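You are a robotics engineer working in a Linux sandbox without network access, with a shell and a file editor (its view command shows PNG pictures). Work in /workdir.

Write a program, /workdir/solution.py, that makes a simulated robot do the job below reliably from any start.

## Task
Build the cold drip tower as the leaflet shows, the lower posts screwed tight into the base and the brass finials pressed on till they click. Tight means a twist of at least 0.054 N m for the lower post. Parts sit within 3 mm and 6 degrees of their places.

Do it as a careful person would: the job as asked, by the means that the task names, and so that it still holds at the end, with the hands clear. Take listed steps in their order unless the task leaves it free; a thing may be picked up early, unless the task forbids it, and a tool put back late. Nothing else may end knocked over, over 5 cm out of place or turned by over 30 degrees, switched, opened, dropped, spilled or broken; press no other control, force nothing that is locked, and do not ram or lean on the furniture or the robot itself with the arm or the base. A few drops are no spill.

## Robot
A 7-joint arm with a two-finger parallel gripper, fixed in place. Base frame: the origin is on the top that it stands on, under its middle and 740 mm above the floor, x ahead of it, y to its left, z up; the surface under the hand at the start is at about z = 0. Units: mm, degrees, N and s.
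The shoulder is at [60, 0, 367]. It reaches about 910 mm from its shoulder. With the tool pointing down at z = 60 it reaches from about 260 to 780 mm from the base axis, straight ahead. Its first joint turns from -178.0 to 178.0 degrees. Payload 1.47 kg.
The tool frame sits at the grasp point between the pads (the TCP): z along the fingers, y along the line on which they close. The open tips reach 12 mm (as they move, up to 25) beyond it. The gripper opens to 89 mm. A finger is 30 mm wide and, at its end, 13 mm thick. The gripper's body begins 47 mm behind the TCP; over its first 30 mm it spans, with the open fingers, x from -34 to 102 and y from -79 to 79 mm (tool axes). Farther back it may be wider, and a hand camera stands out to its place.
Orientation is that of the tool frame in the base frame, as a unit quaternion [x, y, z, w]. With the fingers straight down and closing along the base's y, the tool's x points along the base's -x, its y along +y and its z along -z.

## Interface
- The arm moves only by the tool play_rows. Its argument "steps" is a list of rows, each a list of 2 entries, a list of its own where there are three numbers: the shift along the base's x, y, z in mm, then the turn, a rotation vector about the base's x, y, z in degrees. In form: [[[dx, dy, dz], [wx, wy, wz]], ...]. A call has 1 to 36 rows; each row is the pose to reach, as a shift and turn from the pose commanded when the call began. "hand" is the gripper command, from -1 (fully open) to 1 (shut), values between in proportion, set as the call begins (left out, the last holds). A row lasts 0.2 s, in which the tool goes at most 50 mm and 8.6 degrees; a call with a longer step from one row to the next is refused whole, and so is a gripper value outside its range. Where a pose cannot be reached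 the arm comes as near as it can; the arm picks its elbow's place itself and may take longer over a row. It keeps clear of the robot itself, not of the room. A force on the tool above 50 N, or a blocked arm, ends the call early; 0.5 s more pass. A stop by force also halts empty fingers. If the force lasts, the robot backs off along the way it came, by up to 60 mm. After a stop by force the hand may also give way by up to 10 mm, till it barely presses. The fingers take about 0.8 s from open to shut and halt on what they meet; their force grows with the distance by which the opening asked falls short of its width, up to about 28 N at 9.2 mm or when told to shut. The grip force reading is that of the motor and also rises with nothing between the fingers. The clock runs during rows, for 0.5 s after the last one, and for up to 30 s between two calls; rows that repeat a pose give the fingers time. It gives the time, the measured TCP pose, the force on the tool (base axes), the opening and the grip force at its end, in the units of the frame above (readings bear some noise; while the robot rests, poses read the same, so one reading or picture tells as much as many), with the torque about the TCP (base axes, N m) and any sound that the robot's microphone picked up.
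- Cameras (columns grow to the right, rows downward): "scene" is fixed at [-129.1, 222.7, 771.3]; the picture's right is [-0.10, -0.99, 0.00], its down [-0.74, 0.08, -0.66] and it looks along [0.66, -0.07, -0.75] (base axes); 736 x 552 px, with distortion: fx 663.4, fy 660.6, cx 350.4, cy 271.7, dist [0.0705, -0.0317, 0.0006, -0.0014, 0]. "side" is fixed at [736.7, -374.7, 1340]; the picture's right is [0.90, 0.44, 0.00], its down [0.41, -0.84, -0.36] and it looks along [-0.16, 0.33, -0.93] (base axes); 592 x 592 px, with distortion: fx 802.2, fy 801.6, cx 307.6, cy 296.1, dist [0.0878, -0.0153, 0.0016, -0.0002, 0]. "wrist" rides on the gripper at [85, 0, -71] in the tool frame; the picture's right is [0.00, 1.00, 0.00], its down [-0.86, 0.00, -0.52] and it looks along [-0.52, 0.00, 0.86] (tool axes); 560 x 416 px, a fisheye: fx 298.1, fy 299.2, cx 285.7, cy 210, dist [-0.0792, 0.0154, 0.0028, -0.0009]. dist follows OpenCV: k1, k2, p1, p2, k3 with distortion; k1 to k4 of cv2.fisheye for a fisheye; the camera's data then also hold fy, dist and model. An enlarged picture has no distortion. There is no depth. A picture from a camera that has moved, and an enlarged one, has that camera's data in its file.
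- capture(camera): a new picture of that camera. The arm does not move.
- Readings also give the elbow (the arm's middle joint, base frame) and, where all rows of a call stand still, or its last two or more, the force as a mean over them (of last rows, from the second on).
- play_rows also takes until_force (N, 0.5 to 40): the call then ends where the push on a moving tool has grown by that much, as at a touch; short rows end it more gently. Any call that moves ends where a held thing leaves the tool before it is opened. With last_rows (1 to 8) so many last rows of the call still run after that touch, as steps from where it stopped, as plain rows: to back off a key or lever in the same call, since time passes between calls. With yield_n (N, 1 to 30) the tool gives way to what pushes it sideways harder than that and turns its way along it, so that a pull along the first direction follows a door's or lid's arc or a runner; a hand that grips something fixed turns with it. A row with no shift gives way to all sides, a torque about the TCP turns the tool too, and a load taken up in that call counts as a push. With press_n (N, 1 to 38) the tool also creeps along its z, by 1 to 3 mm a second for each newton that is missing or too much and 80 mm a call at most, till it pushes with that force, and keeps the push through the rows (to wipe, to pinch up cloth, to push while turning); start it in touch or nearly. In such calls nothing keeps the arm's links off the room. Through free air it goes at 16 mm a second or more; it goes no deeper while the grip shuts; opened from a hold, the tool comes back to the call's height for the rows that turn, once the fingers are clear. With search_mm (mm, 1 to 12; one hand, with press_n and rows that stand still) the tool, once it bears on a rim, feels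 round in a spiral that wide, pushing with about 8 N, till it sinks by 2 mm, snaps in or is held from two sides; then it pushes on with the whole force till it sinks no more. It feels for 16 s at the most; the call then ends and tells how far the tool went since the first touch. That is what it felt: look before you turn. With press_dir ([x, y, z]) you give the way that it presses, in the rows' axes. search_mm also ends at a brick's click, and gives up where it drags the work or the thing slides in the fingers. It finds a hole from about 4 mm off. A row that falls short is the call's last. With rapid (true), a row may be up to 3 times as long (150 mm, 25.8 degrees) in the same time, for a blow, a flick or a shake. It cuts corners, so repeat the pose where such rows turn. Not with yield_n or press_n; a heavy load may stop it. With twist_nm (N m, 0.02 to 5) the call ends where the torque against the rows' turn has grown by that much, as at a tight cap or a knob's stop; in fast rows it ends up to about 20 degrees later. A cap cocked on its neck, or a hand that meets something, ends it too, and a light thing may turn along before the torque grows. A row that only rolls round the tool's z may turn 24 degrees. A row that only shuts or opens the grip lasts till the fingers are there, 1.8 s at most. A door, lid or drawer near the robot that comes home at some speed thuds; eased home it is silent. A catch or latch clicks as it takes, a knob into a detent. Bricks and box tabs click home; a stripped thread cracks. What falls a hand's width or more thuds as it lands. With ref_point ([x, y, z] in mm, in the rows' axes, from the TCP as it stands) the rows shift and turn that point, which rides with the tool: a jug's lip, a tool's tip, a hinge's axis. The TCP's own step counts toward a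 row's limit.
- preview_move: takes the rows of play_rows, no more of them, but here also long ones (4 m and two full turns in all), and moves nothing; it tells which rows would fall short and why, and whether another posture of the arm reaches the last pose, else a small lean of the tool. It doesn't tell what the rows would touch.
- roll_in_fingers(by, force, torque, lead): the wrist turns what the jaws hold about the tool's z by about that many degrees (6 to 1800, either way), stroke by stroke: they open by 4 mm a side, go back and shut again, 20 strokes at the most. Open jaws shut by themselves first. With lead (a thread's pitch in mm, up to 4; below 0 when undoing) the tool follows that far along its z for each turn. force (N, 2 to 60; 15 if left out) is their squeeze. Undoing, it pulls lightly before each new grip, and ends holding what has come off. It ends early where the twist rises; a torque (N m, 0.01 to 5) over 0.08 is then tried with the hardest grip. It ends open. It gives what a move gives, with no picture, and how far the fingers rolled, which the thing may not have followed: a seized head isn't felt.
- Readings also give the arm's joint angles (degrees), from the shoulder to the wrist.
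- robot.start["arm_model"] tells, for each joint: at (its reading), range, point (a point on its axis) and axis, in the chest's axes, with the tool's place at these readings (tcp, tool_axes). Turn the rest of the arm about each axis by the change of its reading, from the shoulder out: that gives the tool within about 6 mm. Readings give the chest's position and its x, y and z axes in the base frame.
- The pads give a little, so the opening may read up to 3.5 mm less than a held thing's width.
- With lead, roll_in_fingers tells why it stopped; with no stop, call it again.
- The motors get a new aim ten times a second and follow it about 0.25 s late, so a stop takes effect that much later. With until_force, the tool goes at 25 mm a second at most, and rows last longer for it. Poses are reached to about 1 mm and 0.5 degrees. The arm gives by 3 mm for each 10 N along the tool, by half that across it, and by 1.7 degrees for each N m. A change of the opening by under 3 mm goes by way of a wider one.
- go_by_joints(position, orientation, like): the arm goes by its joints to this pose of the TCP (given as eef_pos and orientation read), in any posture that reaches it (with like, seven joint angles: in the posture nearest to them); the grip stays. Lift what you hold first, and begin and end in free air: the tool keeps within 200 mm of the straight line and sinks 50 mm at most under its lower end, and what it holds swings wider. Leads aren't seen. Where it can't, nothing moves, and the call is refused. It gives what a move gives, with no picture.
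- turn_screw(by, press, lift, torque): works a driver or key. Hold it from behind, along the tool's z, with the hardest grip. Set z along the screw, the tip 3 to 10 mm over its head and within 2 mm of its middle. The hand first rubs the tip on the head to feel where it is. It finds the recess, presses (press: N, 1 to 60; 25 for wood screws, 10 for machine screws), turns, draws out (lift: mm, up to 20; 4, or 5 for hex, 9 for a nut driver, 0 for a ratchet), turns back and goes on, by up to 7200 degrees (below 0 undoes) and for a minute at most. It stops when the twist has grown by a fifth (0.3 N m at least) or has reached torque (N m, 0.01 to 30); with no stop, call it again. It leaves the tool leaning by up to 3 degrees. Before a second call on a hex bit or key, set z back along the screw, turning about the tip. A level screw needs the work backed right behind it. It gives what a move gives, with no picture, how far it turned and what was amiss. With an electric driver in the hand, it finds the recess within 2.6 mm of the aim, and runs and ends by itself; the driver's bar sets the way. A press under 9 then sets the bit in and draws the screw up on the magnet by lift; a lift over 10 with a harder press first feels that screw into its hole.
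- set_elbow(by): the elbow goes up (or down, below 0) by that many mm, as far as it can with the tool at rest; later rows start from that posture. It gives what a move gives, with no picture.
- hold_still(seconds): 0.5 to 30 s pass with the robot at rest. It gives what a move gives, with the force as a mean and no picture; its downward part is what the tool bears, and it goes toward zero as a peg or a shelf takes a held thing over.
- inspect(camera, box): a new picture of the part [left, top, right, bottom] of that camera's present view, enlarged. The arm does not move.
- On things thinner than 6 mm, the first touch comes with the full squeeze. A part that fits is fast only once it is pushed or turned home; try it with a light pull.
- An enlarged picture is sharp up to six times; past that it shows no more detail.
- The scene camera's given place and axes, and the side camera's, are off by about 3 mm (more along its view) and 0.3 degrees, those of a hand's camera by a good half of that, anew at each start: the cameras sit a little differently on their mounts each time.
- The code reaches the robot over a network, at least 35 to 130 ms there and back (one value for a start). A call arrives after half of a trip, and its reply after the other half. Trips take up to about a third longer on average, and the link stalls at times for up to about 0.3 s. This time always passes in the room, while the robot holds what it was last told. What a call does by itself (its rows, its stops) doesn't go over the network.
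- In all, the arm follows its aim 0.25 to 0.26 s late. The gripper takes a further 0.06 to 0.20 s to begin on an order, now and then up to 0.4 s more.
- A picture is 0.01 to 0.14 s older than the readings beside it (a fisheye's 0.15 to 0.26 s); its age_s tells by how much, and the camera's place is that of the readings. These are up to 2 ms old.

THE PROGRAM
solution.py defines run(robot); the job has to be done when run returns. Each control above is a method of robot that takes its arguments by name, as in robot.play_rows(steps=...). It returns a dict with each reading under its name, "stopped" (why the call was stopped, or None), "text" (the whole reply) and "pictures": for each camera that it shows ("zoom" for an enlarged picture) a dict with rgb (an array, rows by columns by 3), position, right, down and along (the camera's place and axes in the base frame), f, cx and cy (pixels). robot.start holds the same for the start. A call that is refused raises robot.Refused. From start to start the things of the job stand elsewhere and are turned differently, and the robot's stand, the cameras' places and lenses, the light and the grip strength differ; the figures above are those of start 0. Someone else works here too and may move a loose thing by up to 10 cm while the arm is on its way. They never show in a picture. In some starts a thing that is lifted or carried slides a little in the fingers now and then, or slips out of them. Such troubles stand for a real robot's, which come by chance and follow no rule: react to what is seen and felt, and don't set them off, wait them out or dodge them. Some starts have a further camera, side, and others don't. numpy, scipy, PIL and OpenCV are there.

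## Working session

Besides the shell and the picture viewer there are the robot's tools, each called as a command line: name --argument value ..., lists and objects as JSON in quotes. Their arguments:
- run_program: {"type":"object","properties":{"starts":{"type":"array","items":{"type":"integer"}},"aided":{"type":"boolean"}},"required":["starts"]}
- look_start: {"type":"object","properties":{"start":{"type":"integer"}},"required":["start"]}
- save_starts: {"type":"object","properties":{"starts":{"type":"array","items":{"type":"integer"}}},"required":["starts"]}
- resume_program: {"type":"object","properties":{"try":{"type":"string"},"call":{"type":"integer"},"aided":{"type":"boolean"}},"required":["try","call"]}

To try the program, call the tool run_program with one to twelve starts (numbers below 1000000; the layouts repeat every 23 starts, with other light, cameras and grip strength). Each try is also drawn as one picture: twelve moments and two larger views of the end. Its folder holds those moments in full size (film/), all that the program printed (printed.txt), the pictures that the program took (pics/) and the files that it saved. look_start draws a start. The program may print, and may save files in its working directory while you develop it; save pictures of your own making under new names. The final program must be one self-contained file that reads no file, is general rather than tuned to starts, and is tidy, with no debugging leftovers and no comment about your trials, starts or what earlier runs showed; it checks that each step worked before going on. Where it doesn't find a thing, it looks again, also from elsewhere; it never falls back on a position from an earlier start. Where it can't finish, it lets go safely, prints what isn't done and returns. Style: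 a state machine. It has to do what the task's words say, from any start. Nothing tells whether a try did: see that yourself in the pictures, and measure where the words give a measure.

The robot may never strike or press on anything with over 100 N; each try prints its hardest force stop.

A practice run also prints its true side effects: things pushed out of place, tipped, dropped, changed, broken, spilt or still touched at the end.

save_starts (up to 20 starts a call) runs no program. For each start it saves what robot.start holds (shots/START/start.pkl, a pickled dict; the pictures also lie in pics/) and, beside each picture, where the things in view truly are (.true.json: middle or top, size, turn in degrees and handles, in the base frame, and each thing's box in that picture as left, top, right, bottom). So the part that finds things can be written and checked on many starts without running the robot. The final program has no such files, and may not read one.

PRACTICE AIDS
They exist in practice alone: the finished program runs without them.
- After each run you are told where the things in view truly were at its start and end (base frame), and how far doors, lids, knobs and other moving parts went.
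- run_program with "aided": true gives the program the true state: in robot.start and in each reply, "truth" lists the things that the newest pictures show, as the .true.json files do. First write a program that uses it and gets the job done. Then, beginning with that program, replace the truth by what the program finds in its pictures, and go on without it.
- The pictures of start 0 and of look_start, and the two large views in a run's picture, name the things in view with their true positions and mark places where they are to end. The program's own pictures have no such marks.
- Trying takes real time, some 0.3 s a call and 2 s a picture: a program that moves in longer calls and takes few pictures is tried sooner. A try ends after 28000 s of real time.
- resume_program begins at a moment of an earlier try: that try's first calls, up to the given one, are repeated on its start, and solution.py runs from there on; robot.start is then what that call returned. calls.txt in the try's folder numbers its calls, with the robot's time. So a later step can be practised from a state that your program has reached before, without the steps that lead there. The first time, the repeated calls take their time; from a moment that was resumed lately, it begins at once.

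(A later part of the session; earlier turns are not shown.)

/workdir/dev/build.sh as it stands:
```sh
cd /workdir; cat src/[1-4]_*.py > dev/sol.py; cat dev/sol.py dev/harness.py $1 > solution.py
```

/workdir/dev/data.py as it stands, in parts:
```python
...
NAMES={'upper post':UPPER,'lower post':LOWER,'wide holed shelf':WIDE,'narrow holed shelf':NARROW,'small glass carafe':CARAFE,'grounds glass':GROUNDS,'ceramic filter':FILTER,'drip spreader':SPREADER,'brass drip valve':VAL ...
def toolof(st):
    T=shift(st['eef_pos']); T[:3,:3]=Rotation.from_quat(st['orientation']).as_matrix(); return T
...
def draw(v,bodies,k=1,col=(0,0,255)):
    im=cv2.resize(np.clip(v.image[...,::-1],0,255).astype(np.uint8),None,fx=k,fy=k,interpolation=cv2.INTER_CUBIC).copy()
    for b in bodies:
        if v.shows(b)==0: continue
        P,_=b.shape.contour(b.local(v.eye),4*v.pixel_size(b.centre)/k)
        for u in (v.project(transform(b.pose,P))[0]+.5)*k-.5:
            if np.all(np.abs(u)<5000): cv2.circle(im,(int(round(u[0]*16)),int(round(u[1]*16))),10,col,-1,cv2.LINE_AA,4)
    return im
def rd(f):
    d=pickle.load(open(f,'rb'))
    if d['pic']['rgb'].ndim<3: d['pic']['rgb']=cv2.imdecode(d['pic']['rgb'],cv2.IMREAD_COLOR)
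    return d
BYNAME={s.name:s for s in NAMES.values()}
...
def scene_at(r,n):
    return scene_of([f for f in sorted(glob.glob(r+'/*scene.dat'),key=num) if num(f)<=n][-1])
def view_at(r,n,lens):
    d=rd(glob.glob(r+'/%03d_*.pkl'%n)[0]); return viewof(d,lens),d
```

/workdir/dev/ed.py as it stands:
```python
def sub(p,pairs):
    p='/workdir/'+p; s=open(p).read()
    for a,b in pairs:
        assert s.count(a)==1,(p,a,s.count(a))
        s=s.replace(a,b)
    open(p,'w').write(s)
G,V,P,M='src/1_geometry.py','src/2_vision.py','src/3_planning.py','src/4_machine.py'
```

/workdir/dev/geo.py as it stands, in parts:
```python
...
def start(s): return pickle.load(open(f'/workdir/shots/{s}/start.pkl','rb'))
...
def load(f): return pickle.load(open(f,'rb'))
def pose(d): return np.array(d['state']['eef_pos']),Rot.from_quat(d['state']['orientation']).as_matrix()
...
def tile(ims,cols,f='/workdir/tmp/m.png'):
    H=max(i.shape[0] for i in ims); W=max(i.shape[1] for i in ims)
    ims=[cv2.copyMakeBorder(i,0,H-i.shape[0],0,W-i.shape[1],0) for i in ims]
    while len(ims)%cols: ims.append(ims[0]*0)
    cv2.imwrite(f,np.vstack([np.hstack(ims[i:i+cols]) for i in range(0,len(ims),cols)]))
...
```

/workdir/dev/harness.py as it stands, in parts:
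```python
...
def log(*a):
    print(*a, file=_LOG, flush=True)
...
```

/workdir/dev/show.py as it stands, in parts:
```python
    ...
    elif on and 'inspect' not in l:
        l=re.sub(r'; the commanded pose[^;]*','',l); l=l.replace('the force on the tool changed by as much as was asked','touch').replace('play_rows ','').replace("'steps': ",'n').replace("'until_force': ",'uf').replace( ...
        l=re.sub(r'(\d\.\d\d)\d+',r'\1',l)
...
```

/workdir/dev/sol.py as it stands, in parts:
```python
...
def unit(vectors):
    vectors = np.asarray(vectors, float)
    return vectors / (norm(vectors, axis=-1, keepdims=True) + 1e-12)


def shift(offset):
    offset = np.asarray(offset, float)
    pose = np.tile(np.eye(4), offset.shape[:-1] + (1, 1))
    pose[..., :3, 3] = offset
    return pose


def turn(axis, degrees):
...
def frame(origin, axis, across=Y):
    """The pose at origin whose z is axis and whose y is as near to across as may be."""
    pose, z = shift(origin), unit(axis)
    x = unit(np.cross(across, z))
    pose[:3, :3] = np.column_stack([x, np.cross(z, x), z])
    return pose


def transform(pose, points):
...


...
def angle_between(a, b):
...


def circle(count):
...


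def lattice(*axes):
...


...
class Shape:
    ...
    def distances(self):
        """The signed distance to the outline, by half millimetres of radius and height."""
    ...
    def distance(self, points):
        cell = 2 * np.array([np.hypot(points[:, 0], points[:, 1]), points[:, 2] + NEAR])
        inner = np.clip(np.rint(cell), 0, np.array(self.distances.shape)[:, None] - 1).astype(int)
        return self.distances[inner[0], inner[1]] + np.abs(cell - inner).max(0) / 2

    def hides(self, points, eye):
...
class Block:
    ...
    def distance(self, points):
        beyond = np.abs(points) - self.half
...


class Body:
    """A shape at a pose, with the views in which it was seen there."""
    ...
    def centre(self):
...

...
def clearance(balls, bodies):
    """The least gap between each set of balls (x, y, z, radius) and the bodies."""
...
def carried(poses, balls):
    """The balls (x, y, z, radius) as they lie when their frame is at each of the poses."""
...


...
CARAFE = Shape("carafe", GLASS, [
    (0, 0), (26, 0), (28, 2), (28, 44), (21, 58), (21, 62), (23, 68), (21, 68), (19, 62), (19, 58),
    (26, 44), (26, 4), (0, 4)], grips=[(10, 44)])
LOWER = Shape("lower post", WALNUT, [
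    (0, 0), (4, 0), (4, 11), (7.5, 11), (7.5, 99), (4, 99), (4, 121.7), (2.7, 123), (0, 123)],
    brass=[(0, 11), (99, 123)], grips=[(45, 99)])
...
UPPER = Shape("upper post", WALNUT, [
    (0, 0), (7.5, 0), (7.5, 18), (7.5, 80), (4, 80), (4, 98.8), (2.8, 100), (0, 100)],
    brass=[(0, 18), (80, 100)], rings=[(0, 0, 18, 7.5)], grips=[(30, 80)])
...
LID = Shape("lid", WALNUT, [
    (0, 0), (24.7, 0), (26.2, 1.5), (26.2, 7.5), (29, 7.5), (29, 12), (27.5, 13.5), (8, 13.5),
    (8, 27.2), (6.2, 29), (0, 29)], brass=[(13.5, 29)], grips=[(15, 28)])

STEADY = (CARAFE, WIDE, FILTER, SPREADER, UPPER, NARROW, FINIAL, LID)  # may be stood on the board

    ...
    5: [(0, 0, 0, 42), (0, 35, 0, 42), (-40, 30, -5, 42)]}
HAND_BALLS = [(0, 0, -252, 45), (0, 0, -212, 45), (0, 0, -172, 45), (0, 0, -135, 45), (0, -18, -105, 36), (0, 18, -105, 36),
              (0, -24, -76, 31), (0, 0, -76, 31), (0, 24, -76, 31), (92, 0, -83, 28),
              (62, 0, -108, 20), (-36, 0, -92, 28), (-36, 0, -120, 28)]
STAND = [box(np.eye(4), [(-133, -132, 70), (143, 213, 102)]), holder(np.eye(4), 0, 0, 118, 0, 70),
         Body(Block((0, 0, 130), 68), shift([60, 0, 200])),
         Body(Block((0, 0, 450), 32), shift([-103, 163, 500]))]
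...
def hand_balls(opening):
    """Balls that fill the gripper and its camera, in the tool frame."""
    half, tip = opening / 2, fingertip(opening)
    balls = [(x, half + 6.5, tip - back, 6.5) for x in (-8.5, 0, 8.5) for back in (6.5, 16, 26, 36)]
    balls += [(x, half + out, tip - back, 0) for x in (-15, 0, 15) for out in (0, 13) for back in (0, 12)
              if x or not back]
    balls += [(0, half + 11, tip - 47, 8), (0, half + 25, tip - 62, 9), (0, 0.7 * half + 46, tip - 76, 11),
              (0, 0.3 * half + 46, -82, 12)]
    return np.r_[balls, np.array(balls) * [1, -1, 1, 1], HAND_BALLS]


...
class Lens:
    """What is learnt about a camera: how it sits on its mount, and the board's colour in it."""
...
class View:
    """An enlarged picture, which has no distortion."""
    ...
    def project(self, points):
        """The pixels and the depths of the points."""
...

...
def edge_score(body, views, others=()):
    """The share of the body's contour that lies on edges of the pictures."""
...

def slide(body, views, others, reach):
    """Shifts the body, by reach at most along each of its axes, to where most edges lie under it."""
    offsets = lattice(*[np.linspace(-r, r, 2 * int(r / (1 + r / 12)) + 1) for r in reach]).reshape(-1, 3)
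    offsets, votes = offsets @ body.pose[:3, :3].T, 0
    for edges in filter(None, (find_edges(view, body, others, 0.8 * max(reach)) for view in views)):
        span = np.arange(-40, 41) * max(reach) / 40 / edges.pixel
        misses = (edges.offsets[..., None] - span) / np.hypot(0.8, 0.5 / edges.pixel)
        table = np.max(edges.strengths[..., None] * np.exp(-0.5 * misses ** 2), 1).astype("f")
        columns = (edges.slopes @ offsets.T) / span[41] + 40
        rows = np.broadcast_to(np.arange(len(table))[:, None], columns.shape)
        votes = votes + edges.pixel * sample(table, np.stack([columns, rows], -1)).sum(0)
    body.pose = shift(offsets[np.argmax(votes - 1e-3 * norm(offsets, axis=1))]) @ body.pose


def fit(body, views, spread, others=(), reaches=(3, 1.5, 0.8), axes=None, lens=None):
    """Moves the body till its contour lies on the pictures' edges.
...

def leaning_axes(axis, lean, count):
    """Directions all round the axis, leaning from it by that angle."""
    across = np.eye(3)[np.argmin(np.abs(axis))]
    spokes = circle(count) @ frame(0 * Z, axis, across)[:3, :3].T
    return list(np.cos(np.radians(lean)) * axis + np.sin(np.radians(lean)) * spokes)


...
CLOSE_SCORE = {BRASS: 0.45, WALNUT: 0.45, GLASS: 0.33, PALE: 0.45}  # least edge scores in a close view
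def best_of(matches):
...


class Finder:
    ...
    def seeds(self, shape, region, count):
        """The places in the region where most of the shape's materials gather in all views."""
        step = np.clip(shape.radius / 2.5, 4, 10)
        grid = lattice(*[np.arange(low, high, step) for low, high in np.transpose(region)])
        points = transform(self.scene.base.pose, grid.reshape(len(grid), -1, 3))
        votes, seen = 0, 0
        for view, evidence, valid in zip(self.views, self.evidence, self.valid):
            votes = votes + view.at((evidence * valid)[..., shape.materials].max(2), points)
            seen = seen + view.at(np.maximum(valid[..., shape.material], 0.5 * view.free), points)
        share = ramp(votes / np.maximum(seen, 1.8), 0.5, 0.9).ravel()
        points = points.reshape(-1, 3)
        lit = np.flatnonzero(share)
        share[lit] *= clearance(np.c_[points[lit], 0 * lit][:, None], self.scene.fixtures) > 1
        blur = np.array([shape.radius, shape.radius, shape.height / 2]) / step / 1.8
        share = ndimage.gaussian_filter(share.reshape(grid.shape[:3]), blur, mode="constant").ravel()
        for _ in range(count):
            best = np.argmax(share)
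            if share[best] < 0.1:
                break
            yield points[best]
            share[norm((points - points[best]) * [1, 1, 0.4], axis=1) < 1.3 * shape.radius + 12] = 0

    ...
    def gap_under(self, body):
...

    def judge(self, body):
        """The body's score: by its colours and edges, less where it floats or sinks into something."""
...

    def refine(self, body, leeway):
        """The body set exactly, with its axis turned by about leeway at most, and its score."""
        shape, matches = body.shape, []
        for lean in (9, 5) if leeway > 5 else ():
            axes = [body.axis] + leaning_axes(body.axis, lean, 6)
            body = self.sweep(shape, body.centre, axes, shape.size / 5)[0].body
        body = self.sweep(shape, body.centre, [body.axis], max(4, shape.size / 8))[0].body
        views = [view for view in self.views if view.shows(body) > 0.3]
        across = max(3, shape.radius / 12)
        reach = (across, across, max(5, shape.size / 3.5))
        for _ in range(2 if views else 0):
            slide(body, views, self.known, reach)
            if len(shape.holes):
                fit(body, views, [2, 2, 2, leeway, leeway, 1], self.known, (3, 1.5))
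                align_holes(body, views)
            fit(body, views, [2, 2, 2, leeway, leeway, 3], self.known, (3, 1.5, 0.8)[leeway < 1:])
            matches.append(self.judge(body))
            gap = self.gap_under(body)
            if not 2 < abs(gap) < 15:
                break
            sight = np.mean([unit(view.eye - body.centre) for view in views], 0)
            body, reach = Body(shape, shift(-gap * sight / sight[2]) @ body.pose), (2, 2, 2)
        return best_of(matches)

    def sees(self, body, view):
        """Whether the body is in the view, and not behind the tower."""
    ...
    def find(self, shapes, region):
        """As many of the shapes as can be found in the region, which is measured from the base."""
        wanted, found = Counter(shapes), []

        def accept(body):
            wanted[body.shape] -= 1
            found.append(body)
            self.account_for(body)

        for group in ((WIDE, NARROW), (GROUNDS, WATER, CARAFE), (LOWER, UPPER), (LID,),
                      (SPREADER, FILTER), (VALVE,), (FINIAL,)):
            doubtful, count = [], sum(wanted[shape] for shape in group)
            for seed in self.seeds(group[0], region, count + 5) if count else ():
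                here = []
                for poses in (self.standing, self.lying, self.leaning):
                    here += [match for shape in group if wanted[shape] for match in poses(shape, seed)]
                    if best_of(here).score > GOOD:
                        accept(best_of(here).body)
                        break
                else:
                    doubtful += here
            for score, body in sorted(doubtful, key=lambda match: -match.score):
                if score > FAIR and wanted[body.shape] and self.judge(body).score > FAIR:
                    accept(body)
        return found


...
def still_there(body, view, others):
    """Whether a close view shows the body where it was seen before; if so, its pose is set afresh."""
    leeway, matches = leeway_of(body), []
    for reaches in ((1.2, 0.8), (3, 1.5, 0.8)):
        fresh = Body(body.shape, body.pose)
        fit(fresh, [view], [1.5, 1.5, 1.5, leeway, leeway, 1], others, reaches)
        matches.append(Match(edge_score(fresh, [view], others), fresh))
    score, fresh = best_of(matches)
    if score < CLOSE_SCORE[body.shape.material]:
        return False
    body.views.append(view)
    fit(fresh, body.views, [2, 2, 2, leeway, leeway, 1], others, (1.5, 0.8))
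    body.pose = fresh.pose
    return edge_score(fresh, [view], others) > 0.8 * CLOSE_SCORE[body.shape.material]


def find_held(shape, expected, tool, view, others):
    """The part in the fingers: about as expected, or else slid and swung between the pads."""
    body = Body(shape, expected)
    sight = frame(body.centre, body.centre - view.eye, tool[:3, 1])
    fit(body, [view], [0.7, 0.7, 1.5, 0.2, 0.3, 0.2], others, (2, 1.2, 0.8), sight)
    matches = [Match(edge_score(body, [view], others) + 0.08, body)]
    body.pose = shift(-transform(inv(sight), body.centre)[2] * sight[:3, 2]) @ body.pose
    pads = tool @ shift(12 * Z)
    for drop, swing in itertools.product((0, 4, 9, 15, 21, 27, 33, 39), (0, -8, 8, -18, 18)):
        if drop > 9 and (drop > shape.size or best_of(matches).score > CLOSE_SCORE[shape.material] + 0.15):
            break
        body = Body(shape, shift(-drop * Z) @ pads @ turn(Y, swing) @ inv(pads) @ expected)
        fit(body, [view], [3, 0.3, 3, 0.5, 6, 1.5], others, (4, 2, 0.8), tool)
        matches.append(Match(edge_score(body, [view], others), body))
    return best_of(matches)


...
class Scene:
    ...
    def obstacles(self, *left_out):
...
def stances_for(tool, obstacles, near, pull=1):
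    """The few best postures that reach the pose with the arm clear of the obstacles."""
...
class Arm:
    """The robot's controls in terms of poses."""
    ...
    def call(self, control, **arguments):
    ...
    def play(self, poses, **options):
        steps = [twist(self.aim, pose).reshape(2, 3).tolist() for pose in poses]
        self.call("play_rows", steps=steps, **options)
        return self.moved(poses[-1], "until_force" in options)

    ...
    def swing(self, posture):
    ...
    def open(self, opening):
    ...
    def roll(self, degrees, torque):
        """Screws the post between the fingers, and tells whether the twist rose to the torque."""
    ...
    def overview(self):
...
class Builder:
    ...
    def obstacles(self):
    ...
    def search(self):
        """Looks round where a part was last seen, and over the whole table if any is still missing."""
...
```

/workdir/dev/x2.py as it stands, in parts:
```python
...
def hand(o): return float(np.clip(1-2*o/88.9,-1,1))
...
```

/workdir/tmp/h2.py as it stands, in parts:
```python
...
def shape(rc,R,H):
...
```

View /workdir/tmp/m.png

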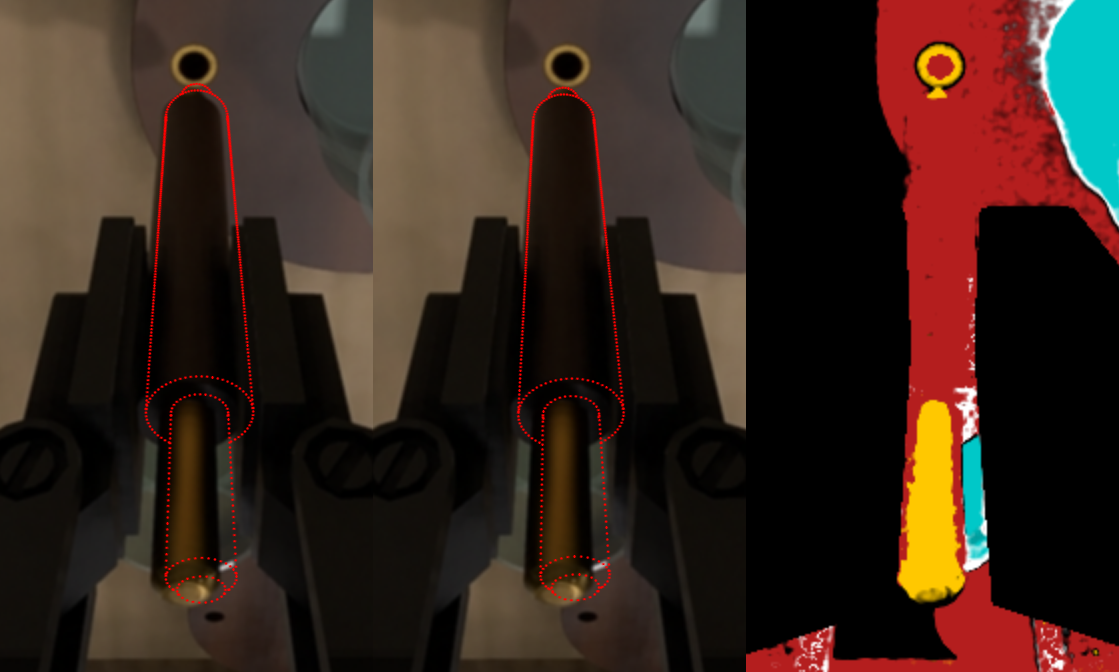

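```bash
cd /workdir && export OMP_NUM_THREADS=1; awk '$1>=145 && $1<=153 || $1>=168 && $1<=172 || $1>=189&&$1<=194' runs/028_start28/log.txt | grep -v inspect | cut -c1-175 | sed 's/play_rows//; s/stopped in//'; cat > tmp/a.py <<'E'
import sys; sys.path.insert(0,'/workdir/dev')
from data import *
r='runs/028_start28'
ims=[]
for n,p in ((150,[526.7,222.8,66.2]),(170,[524.4,221.2,47.8])):
    sc,lens,_=scene_at(r,n); v,d=view_at(r,n,lens); T=toolof(d['state']); T[:3,3]=p
    B=carried(T,hand_balls(28)); 
    for o in sc.obstacles():
        g=np.array([clearance(b[None],[o]) for b in B])
        if g.min()<12: print(n,getattr(o.shape,'name','block'),o.centre.round(),g.min().round(1),hand_balls(28)[g.argmin()])
    print(T[:3,:3].round(2),[ (t['name'],t['centre']) for t in d['truth']])
    ims.append(cv2.resize(draw(v,[]),(500,500)))
v,d=view_at(r,157,lens); ims.append(cv2.resize(draw(v,[]),(500,500)))
tile(ims,3)
E
python tmp/a.py
```

```text
   145 434  {'steps': 2, 'hand': 0.3700787401574803} [530.1, 223.8, 142.3] o 28.2 F [0.7, -0.4, 0.2] q [22, 27, 3, 112, -1, 44, 4] 
   148 437  {'steps': 4} [527.6, 221.8, 74.0] o 28.2 F [-0.5, -1.0, 0.7] q [23, 36, 3, 110, -2, 39, 3] 
   151 440  {'steps': 7, 'until_force': 5} [526.7, 222.8, 66.2] o 28.2 F [0.2, 0.1, 0.2] q [23, 37, 3, 111, -2, 38, 4]  row 4: the force on the tool changed
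   152 441  {'steps': 5} [528.6, 222.3, 96.2] o 28.2 F [-0.5, -0.3, 0.2] q [22, 34, 3, 111, -2, 42, 3] 
   153 443  {'steps': 5} [536.4, 224.4, 164.3] o 28.2 F [-0.4, 0.0, -0.2] q [22, 27, 4, 108, -2, 51, 3] 
   168 472  {'steps': 5} [524.1, 222.4, 68.4] o 27.4 F [0.2, 0.3, 0.2] q [20, 37, 5, 112, -5, 38, 6] 
   171 475  {'steps': 7, 'until_force': 5} [524.4, 221.2, 47.8] o 27.4 F [0.0, -0.1, 0.1] q [20, 39, 5, 111, -5, 35, 6]  row 7: the force on the tool change
   172 477  {'steps': 5} [528.9, 222.1, 78.0] o 27.4 F [0.5, 0.9, -0.1] q [20, 36, 6, 111, -5, 39, 5] 
   189 508  {'steps': 4} [558.7, 247.2, 66.0] o 28.1 F [0.8, -0.6, -0.2] q [32, 56, -1, 76, -11, 72, 15] 
   192 512  {'steps': 6, 'until_force': 5} [549.6, 238.2, 38.5] o 28.1 F [0.4, 0.0, 1.1] q [31, 57, -1, 79, -11, 68, 15] 
   193 513  {'steps': 4, 'hand': 1} [549.3, 241.5, 39.8] o 15.0 F [-0.4, 3.8, 1.2] q [31, 57, -1, 79, -11, 67, 15] 
   194 516  {'steps': 8} [550.3, 237.7, 78.5] o 15.0 F [0.3, 0.0, 0.1] q [31, 52, -1, 80, -11, 71, 14] 
[[ 0.91  0.39 -0.1 ]
 [ 0.39 -0.92 -0.04]
 [-0.11 -0.   -0.99]] [('upper post', [575.0, 193.0, 62.0]), ('upper post', [625.0, 193.0, 62.0]), ('upper post', [675.0, 193.0, 62.0]), ('wide holed shelf', [250.0, 11.0, 30.0]), ('narrow holed shelf', [830.0, 11.0, 30.0]), ('small glass carafe', [541.0, 21.0, 57.0]), ('grounds glass', [407.0, 136.0, 44.0]), ('ceramic filter', [164.0, 199.0, 34.0]), ('drip spreader', [261.0, 185.0, 23.0]), ('brass drip valve', [723.0, 155.0, 35.0]), ('water glass', [675.0, 47.0, 55.0]), ('walnut tower lid', [790.0, 138.0, 27.0]), ('lower post', [490.0, -8.0, 83.0]), ('brass finial', [663.0, 129.0, 24.0]), ('lower post', [513.0, 217.0, 23.0]), ('brass finial', [354.0, 230.0, 24.0])]
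170 block [543.  82.   6.] 10.3 [15.   27.   24.73  0.  ]
170 holder [505. 193.  18.] 3.7 [-15.    14.    24.73   0.  ]
170 upper post [576. 193.  62.] 4.2 [  0.  24. -76.  31.]
170 lower post [513. 216.  23.] 6.7 [-15.   -14.    24.73   0.  ]
[[ 0.91  0.4  -0.09]
 [ 0.39 -0.92 -0.04]
 [-0.1   0.   -1.  ]] [('upper post', [575.0, 193.0, 62.0]), ('upper post', [625.0, 193.0, 62.0]), ('upper post', [675.0, 193.0, 62.0]), ('wide holed shelf', [250.0, 11.0, 30.0]), ('narrow holed shelf', [830.0, 11.0, 30.0]), ('small glass carafe', [541.0, 21.0, 57.0]), ('grounds glass', [407.0, 136.0, 44.0]), ('ceramic filter', [164.0, 199.0, 34.0]), ('drip spreader', [261.0, 185.0, 23.0]), ('brass drip valve', [723.0, 155.0, 35.0]), ('water glass', [675.0, 47.0, 55.0]), ('walnut tower lid', [790.0, 138.0, 27.0]), ('lower post', [490.0, -8.0, 83.0]), ('brass finial', [663.0, 129.0, 24.0]), ('lower post', [513.0, 217.0, 23.0]), ('brass finial', [354.0, 230.0, 24.0])]
```

View /workdir/tmp/m.png

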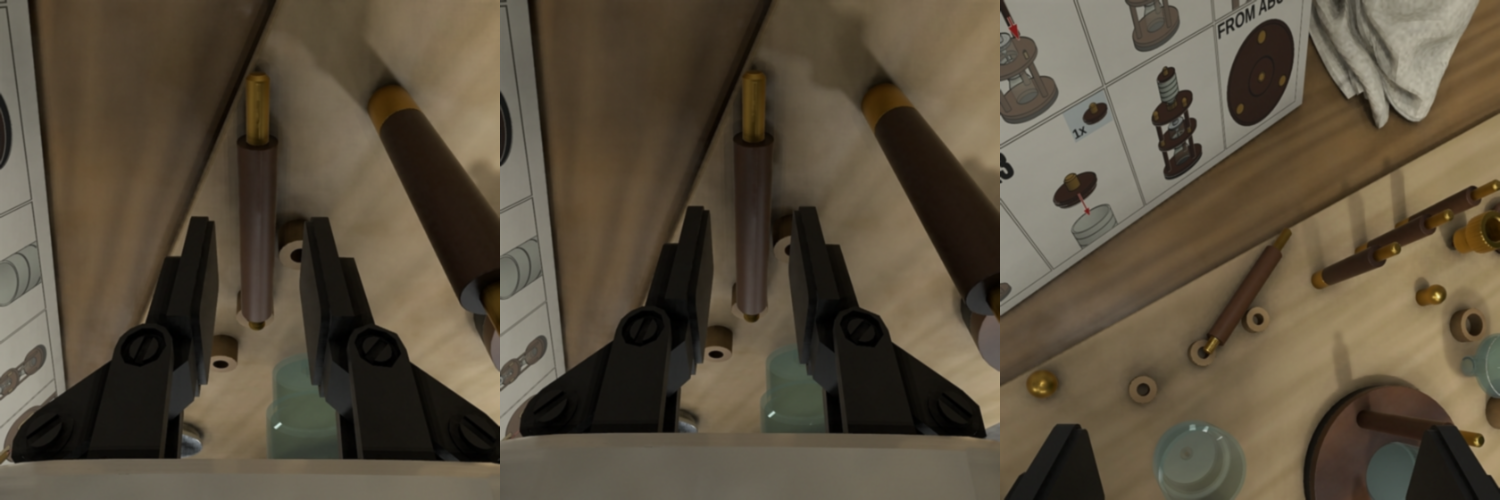

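```bash
cd /workdir && cat > dev/h_hand.py <<'E'
def HOOK(robot):
    arm = Arm(robot); lens = Lens(); _P.tag = 'hand'
    sv = arm.overview(); eye = sv.eye
    at = np.array([330., 150, 400])
    to = unit(eye - at); bearing = np.degrees(np.arctan2(to[1], to[0]))
    for opening in (28, 88.9):
        arm.open(opening)
        for yaw in (0, 90, 180, 270):
            down = unit(-Z - to * (-Z @ to))
            tool = frame(at, down, to) @ turn(Z, yaw)
            st = stances_for(tool, STAND, arm.posture)
            if not st: log('no stance', yaw); continue
            try: arm.swing(st[0].posture)
            except Setback as e: log(e); continue
            arm.call('hold_still', seconds=1)
            pic = robot.start['pictures']['scene']; c = transform(arm.tool, -55 * Z) - np.array(pic['position'])
            u = pic['f'] * np.array([c @ pic['right'], c @ pic['down']]) / (c @ pic['along']) + [pic['cx'], pic['cy']]
            h = pic['f'] * 125 / (c @ pic['along'])
            arm.call('inspect', camera='scene', box=[int(max(0, e)) for e in (*u - h, *u + h)])
E
sh dev/build.sh dev/h_hand.py
```

```text
(no output)
```

run_program --starts '[0]' --aided true

```text
start 0: the program ran to its end; ended at 49 s after 27 calls; force stops 0; side effects: none; picture: runs/029_start0/film.png
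truly, at the start (base frame, mm): upper post middle [575.0, 193.0, 62.0], turned 0.0 degrees; upper post middle [625.0, 193.0, 62.0], turned 0.0 degrees; upper post middle [675.0, 193.0, 62.0], turned 0.0 degrees; wide holed shelf middle [250.0, 11.0, 30.0], turned 0.0 degrees; narrow holed shelf middle [830.0, 11.0, 30.0], turned 0.0 degrees; small glass carafe middle [376.0, 5.0, 46.0], turned 178.0 degrees; grounds glass middle [390.0, 83.0, 46.0], turned 0.0 degrees; ceramic filter middle [296.0, 122.0, 34.0], turned 108.0 degrees; drip spreader middle [244.0, 205.0, 23.0], turned 118.0 degrees; brass drip valve middle [535.0, 149.0, 35.0], turned -90.0 degrees; water glass middle [649.0, 267.0, 43.0], turned -93.0 degrees; walnut tower lid middle [845.0, 184.0, 27.0], turned 43.0 degrees; lower post middle [405.0, 193.0, 76.0], turned 0.0 degrees; brass finial middle [361.0, 232.0, 24.0], turned 35.0 degrees; lower post middle [455.0, 193.0, 76.0], turned 0.0 degrees; brass finial middle [527.0, 227.0, 24.0], turned 116.0 degrees
truly, at the end (base frame, mm): upper post middle [575.0, 193.0, 62.0], turned 0.0 degrees; upper post middle [625.0, 193.0, 62.0], turned 0.0 degrees; upper post middle [675.0, 193.0, 62.0], turned 0.0 degrees; wide holed shelf middle [250.0, 11.0, 30.0], turned 0.0 degrees; narrow holed shelf middle [830.0, 11.0, 30.0], turned 0.0 degrees; small glass carafe middle [376.0, 5.0, 46.0], turned 178.0 degrees; grounds glass middle [390.0, 83.0, 46.0], turned 0.0 degrees; ceramic filter middle [296.0, 122.0, 34.0], turned 108.0 degrees; drip spreader middle [244.0, 205.0, 23.0], turned 118.0 degrees; brass drip valve middle [535.0, 149.0, 35.0], turned -90.0 degrees; water glass middle [649.0, 267.0, 43.0], turned -93.0 degrees; walnut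 tower lid middle [845.0, 184.0, 27.0], turned 43.0 degrees; lower post middle [405.0, 193.0, 76.0], turned 0.0 degrees; brass finial middle [361.0, 232.0, 24.0], turned 35.0 degrees; lower post middle [455.0, 193.0, 76.0], turned 0.0 degrees; brass finial middle [527.0, 227.0, 24.0], turned 116.0 degrees
sim 49 real 123 cpu 2
```

```bash
cd /workdir && export OMP_NUM_THREADS=1; cat runs/029_start0/log.txt | grep -i "stance\|refus"; cat > tmp/hand.py <<'E'
import sys; sys.path.insert(0,'/workdir/dev')
from data import *
ims=[]
for f in sorted(glob.glob('runs/029_start0/*hand.pkl'))[1:]:
    d=rd(f); v=View(d['pic'],Lens()); T=toolof(d['state']); o=d['state']['opening']
    im=np.clip(255*(v.image[...,::-1]/255)**.55,0,255).astype(np.uint8).copy(); k=520/im.shape[1]; im=cv2.resize(im,None,fx=k,fy=k)
    m=np.zeros(im.shape[:2],np.uint8)
    for b in carried(T,hand_balls(o)):
        u,z=v.project(b[:3]); cv2.circle(m,tuple(int(x) for x in u*k),max(1,int(b[3]*v.focal/z*k)),1,-1)
    cv2.drawContours(im,cv2.findContours(m,cv2.RETR_LIST,cv2.CHAIN_APPROX_NONE)[0],-1,(0,0,255),1)
    ims.append(cv2.resize(im,(520,520)))
tile([ims[i] for i in (0,1,2,3,4,5)] if len(ims)>5 else ims,3)
E
python tmp/hand.py
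```

```text
(no output)
```

View /workdir/tmp/m.png

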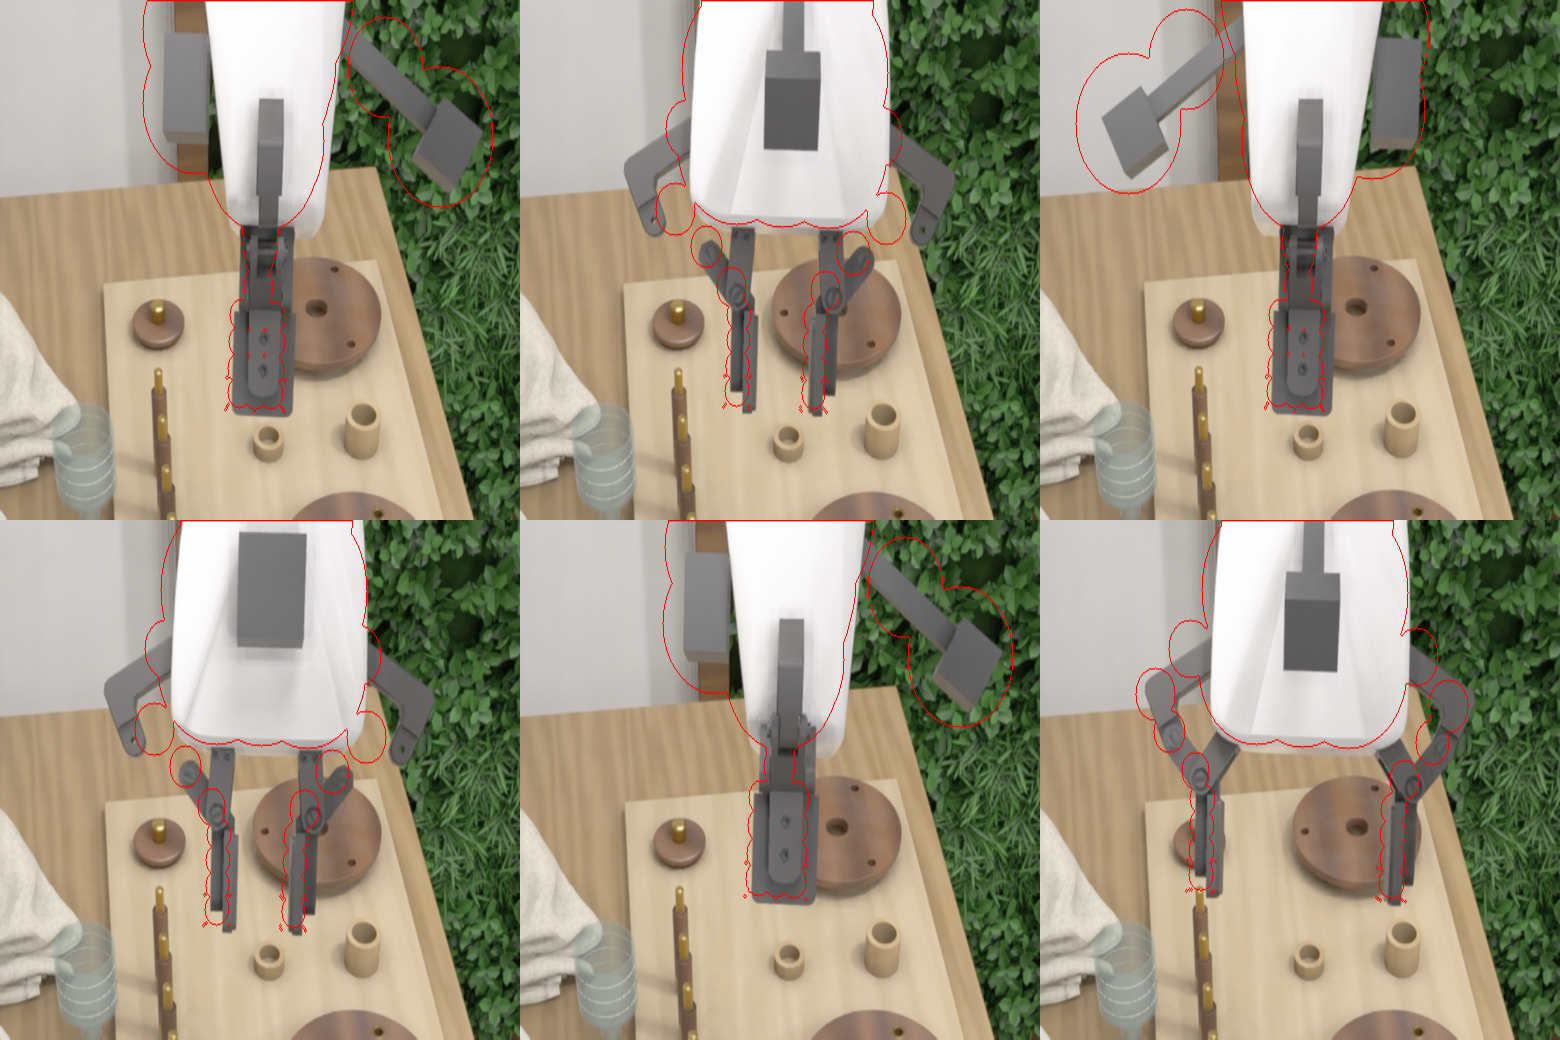

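```bash
cd /workdir && export OMP_NUM_THREADS=1; cat > dev/pecks.py <<'E'
import glob,re,sys,collections
C=collections.defaultdict(list)
for f in sorted(glob.glob('/workdir/runs/%s/log.txt'%sys.argv[1])):
    cur=None; lean=0
    for l in open(f):
        m=re.search(r'@ plan .* lean (-?\d+)',l)
        if m: lean=int(m.group(1))
        if l[0] not in ' S':
            if cur: C[cur].append(str(n)+('' if lean==0 else 'L%d'%lean)+('!' if l.startswith('recover') else ''))
            cur=re.sub(r' real.*','',l.split(' ',2)[2]).strip() if l.startswith('seat') else None; n=0
        elif cur and 'until_force' in l: n+=1
for k,v in C.items(): print(k,' '.join(v))
E
python dev/pecks.py '02[6-8]*'; cat > tmp/e.py <<'E'
import sys; sys.path.insert(0,'/workdir/dev')
from ed import *
sub(G,[('''HAND_BALLS = [(0, 0, -252, 45), (0, 0, -212, 45), (0, 0, -172, 45), (0, 0, -135, 45), (0, -18, -105, 36), (0, 18, -105, 36),
              (0, -24, -76, 31), (0, 0, -76, 31), (0, 24, -76, 31), (92, 0, -83, 28),
              (62, 0, -108, 20), (-36, 0, -92, 28), (-36, 0, -120, 28)]
''','''HAND_BALLS = [(0, 0, -252, 45), (0, 0, -212, 45), (0, 0, -172, 45), (0, 0, -135, 45), (0, 0, -73, 27),
              (92, 0, -83, 28), (62, 0, -108, 20), (-36, 0, -92, 28), (-36, 0, -120, 28)]
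SIDE_BALLS = [(0, 18, -105, 36), (0, 22, -73, 27), (0, 66, -53, 8), (0, 71, -73, 10), (0, 57, -86, 11),
              *[(x * side, y, z, radius) for side in (1, -1)
                for x, y, z, radius in ((16, 40, -54, 9), (16, 14, -55, 9), (14, 36, -80, 13))]]
'''),
('''    balls += [(0, half + 11, tip - 47, 8), (0, half + 25, tip - 62, 9), (0, 0.7 * half + 46, tip - 76, 11),
              (0, 0.3 * half + 46, -82, 12)]
''','''    balls += [(x, half + 10, tip - 47, 8) for x in (-5, 5)] + [(0, half + 24, tip - 62, 9)] + SIDE_BALLS
'''),
('''        return self.distances[inner[0], inner[1]] + np.abs(cell - inner).max(0) / 2
''','''        distance = self.distances[inner[0], inner[1]] + np.abs(cell - inner).max(0) / 2
        inside = np.flatnonzero(distance < 0)
        if len(self.holes) and len(inside):
            from_holes = norm(points[inside, None, :2] - self.holes[:, :2], axis=2).min(1)
            distance[inside] = np.maximum(distance[inside], 4.5 - from_holes)
        return distance
'''),
('''STEADY = (CARAFE''','''POSTS = (LOWER, UPPER)
STEADY = (CARAFE''')])
sub(V,[('''        share = ndimage.gaussian_filter(share.reshape(grid.shape[:3]), blur, mode="constant").ravel()
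''','''        share = np.max([ndimage.gaussian_filter(share.reshape(grid.shape[:3]), np.roll(blur, k), mode="constant")
                        for k in range(3 if shape in POSTS else 1)], 0).ravel()
'''),
('''            matches.append(self.judge(body))
            gap = self.gap_under(body)
''','''            matches.append(self.judge(body))
            if shape in POSTS:
                reverse = end_for_end(body)
                slide(reverse, views, self.known, (1, 1, 8))
                fit(reverse, views, [2, 2, 2, leeway, leeway, 3], self.known, (1.5, 0.8))
                matches.append(self.judge(reverse))
                body = best_of(matches).body
            gap = self.gap_under(body)
'''),
('''def leaning_axes(axis''','''def end_for_end(post):
    """The post turned round, with its shaft where it was."""
    shaft = post.shape.outline[post.shape.outline[:, 0] == post.shape.radius, 1]
    return Body(post.shape, post.pose @ shift((shaft.min() + shaft.max()) * Z) @ turn(Y, 180))


def leaning_axes(axis'''),
('count + 5) if count','count + 7) if count'),
('(LOWER, UPPER), (LID,),','POSTS, (LID,),'),
('''    if score < CLOSE_SCORE[body.shape.material]:
        return False
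''','''    if score < CLOSE_SCORE[body.shape.material]:
        return False
    if body.shape in POSTS and edge_score(end_for_end(fresh), [view], others) > score + 0.03:
        return False
'''),
('''    sight = frame(body.centre, body.centre - view.eye, tool[:3, 1])
    fit(body, [view], [0.7, 0.7, 1.5, 0.2, 0.3, 0.2], others, (2, 1.2, 0.8), sight)
''','''    sight = frame(body.centre, body.centre - view.eye, tool[:3, 1])
    slide(body, [view], others, (2.5, 2.5, 0), sight)
    fit(body, [view], [0.7, 0.7, 1.5, 0.2, 0.3, 0.2], others, (1.2, 0.8), sight)
'''),
('''def slide(body, views, others, reach):
    """Shifts the body, by reach at most along each of its axes, to where most edges lie under it."""
    offsets = lattice(*[np.linspace(-r, r, 2 * int(r / (1 + r / 12)) + 1) for r in reach]).reshape(-1, 3)
    offsets, votes = offsets @ body.pose[:3, :3].T, 0
''','''def slide(body, views, others, reach, axes=None):
    """Shifts the body, by reach at most along the axes (or its own), to where most edges lie under it."""
    offsets = lattice(*[np.linspace(-r, r, 2 * int(r / (0.5 + r / 8)) + 1) for r in reach]).reshape(-1, 3)
    offsets, votes = offsets @ (body.pose if axes is None else axes)[:3, :3].T, 0
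''')])
E
python tmp/e.py; sh dev/build.sh; python tmp/hand.py
cat > dev/held.py <<'E'
"""python dev/held.py RUNGLOB [shape]: find_held afresh on the saved pictures, against the truth"""
import sys; sys.path.insert(0,'/workdir/dev')
from data import *
INV={v.name:k for k,v in NAMES.items()}; E=[]
for r in sorted(glob.glob('/workdir/runs/'+sys.argv[1])):
    for g in sorted(glob.glob(r+'/*_held.dat'),key=num):
        name,expected,old,n=pickle.load(open(g,'rb'))
        if len(sys.argv)>2 and sys.argv[2] not in name: continue
        sc,lens,_=scene_at(r,n); v,d=view_at(r,n,lens); shape=BYNAME[name]
        c=[t for t in d['truth'] or [] if t['name']==INV[name]]; e=Body(shape,expected)
        t=min(c,key=lambda t:norm(np.array(t['centre'])-e.centre),default=None)
        if t is None or norm(t['centre']-e.centre)>45: continue
        s,b=find_held(shape,expected,toolof(d['state']),v,[sc.base,*sc.placed.values()]); o=Body(shape,old)
        err=[norm(x.centre-t['centre']) for x in (e,o,b)]; tilt=[abs(angle_between(x.axis,Z)-t['tilt']) for x in (e,o,b)]; E.append(err+tilt)
        if max(err[1:])>2.2 or max(tilt[1:])>2.2 or s<CLOSE_SCORE[shape.material]+.05: print(r[-7:],n,name,'%.2f'%s,'err exp/old/new',np.round(err,1),'tilt',np.round(tilt,1))
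print(len(E),np.median(E,0),np.percentile(E,90,0))
E
python dev/held.py '02[78]*'
```

```text
carafe 1 1 2 1 2 1 1 7 1 1 1
lower post 2 1 1 1 1 2 2 1 1 1 4 3 1 2 1 1 1 1 1 2 1 2 4 30L-75! 30L-75! 30L-75! 30L-75! 1 1 1L75 5L75 5L90 1 1 1 1 30L-45! 26L-45
wide shelf 2 1 1 7 1 2 1 1
grounds glass 3 1L-75! 1L-75! 1L-75 1 3 1L-75 1 3
filter 1 2 1 1 1 1 1
spreader 1 1 1 1 1 1L-15 1
upper post 2 1 1 3 1 1 1 1 1 5 1 1 1 1 1 2 2 1 4 1 7
narrow shelf 2L-45 1L-45 2L-45 1L-45 1L-45 11L-45
finial 1 1 1L30 1 1L-15 1L-15 1 1L-15 1L-75 1 1L-15 1L15 1 1 1L-90
valve 1L-60 1L-15 1L-60 1 1
water glass 1L30 1 1 1 1L45
lid 1 1L15 1L30 1L45 1L15
start52 121 lower post 0.88 err exp/old/new [1.4 2.3 1.5] tilt [0.1 0.7 0.4]
start24 258 lower post 0.92 err exp/old/new [3.4 3.3 3.3] tilt [2.6 2.5 2.5]
start24 276 lower post 0.88 err exp/old/new [3.5 3.7 3.7] tilt [3.6 3.4 3.4]
start24 294 lower post 0.87 err exp/old/new [4. 4. 4.] tilt [4.6 4.3 4.3]
start24 306 lower post 0.86 err exp/old/new [4.5 4.4 4.4] tilt [4.8 4.4 4.4]
start24 345 lower post 0.90 err exp/old/new [3.3 2.6 2.6] tilt [0.8 0.5 0.5]
start24 363 lower post 0.91 err exp/old/new [2.7 2.8 2.8] tilt [1.8 1.9 1.9]
start24 381 lower post 0.92 err exp/old/new [3.8 3.6 3.6] tilt [2.7 2.4 2.4]
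start24 399 lower post 0.90 err exp/old/new [3.8 3.8 3.8] tilt [3.6 3.4 3.4]
start24 411 lower post 0.88 err exp/old/new [4.1 4.1 4.1] tilt [3.7 3.4 3.4]
start24 417 lower post 0.96 err exp/old/new [3.8 3.5 3.4] tilt [3.5 3.1 3.1]
start24 469 lower post 0.89 err exp/old/new [2.5 2.5 2.5] tilt [0.6 0.8 0.8]
start24 487 lower post 0.92 err exp/old/new [3.6 3.4 3.4] tilt [2.3 2.3 2.3]
start24 505 lower post 0.91 err exp/old/new [3.4 3.7 3.7] tilt [2.7 2.6 2.6]
start24 517 lower post 0.90 err exp/old/new [3.  2.9 2.9] tilt [2.5 2.3 2.3]
start24 523 lower post 0.98 err exp/old/new [3.4 3.1 3.1] tilt [2.1 2.  1.9]
start24 573 lower post 0.92 err exp/old/new [1.5 2.3 2.3] tilt [0.1 0.2 0.3]
start24 595 lower post 0.92 err exp/old/new [2.5 2.4 2.4] tilt [1.6 1.6 1.6]
start24 613 lower post 0.90 err exp/old/new [3.1 3.1 3.1] tilt [2.8 2.6 2.7]
start24 631 lower post 0.91 err exp/old/new [3.9 3.9 3.9] tilt [3.5 3.2 3.2]
start24 643 lower post 0.89 err exp/old/new [3.6 3.5 3.5] tilt [2.8 2.5 2.5]
start24 649 lower post 0.97 err exp/old/new [3.9 3.2 3.2] tilt [2.4 2.1 2.1]
start26 87 lower post 0.96 err exp/old/new [ 1.2 10.   1.4] tilt [0.3 2.1 0.5]
start26 90 lower post 0.82 err exp/old/new [ 9.8 10.  10. ] tilt [1.9 1.7 1.7]
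start26 130 lower post 0.95 err exp/old/new [0.8 2.3 1.4] tilt [0.3 0.7 0.4]
start26 255 lower post 0.61 err exp/old/new [ 0.7 27.8  1.5] tilt [179.8 163.7 179.7]
start26 259 lower post 0.68 err exp/old/new [27.6 27.9 27.9] tilt [163.9 163.5 163.6]
start26 508 upper post 0.97 err exp/old/new [0.9 5.4 1.1] tilt [0.6 1.3 0.4]
start26 512 upper post 0.72 err exp/old/new [6.4 6.4 6.4] tilt [2.7 2.8 2.8]
start26 538 upper post 1.00 err exp/old/new [0.6 2.7 1.8] tilt [0.2 0.6 0.4]
start26 559 upper post 0.95 err exp/old/new [0.6 8.1 1.7] tilt [0.1 2.7 0.1]
start26 563 upper post 0.77 err exp/old/new [8. 8. 8.] tilt [2.8 2.8 2.8]
start26 741 finial 1.03 err exp/old/new [0.8 1.  1. ] tilt [2.8 2.9 2.9]
start26 765 finial 0.97 err exp/old/new [2.5 2.3 2.3] tilt [0.1 0.  0. ]
start30 110 lower post 0.70 err exp/old/new [37.8 37.9 30.9] tilt [0.2 0.1 5.1]
start30 114 lower post 0.72 err exp/old/new [37.4 24.8 24.8] tilt [0.8 1.  1. ]
start30 117 lower post 0.76 err exp/old/new [24.7 24.9 25.1] tilt [0.8 0.9 0.9]
145 [1.23 1.31 1.3  0.32 0.36 0.36] [3.76 3.87 3.56 2.85 2.55 2.55]
```

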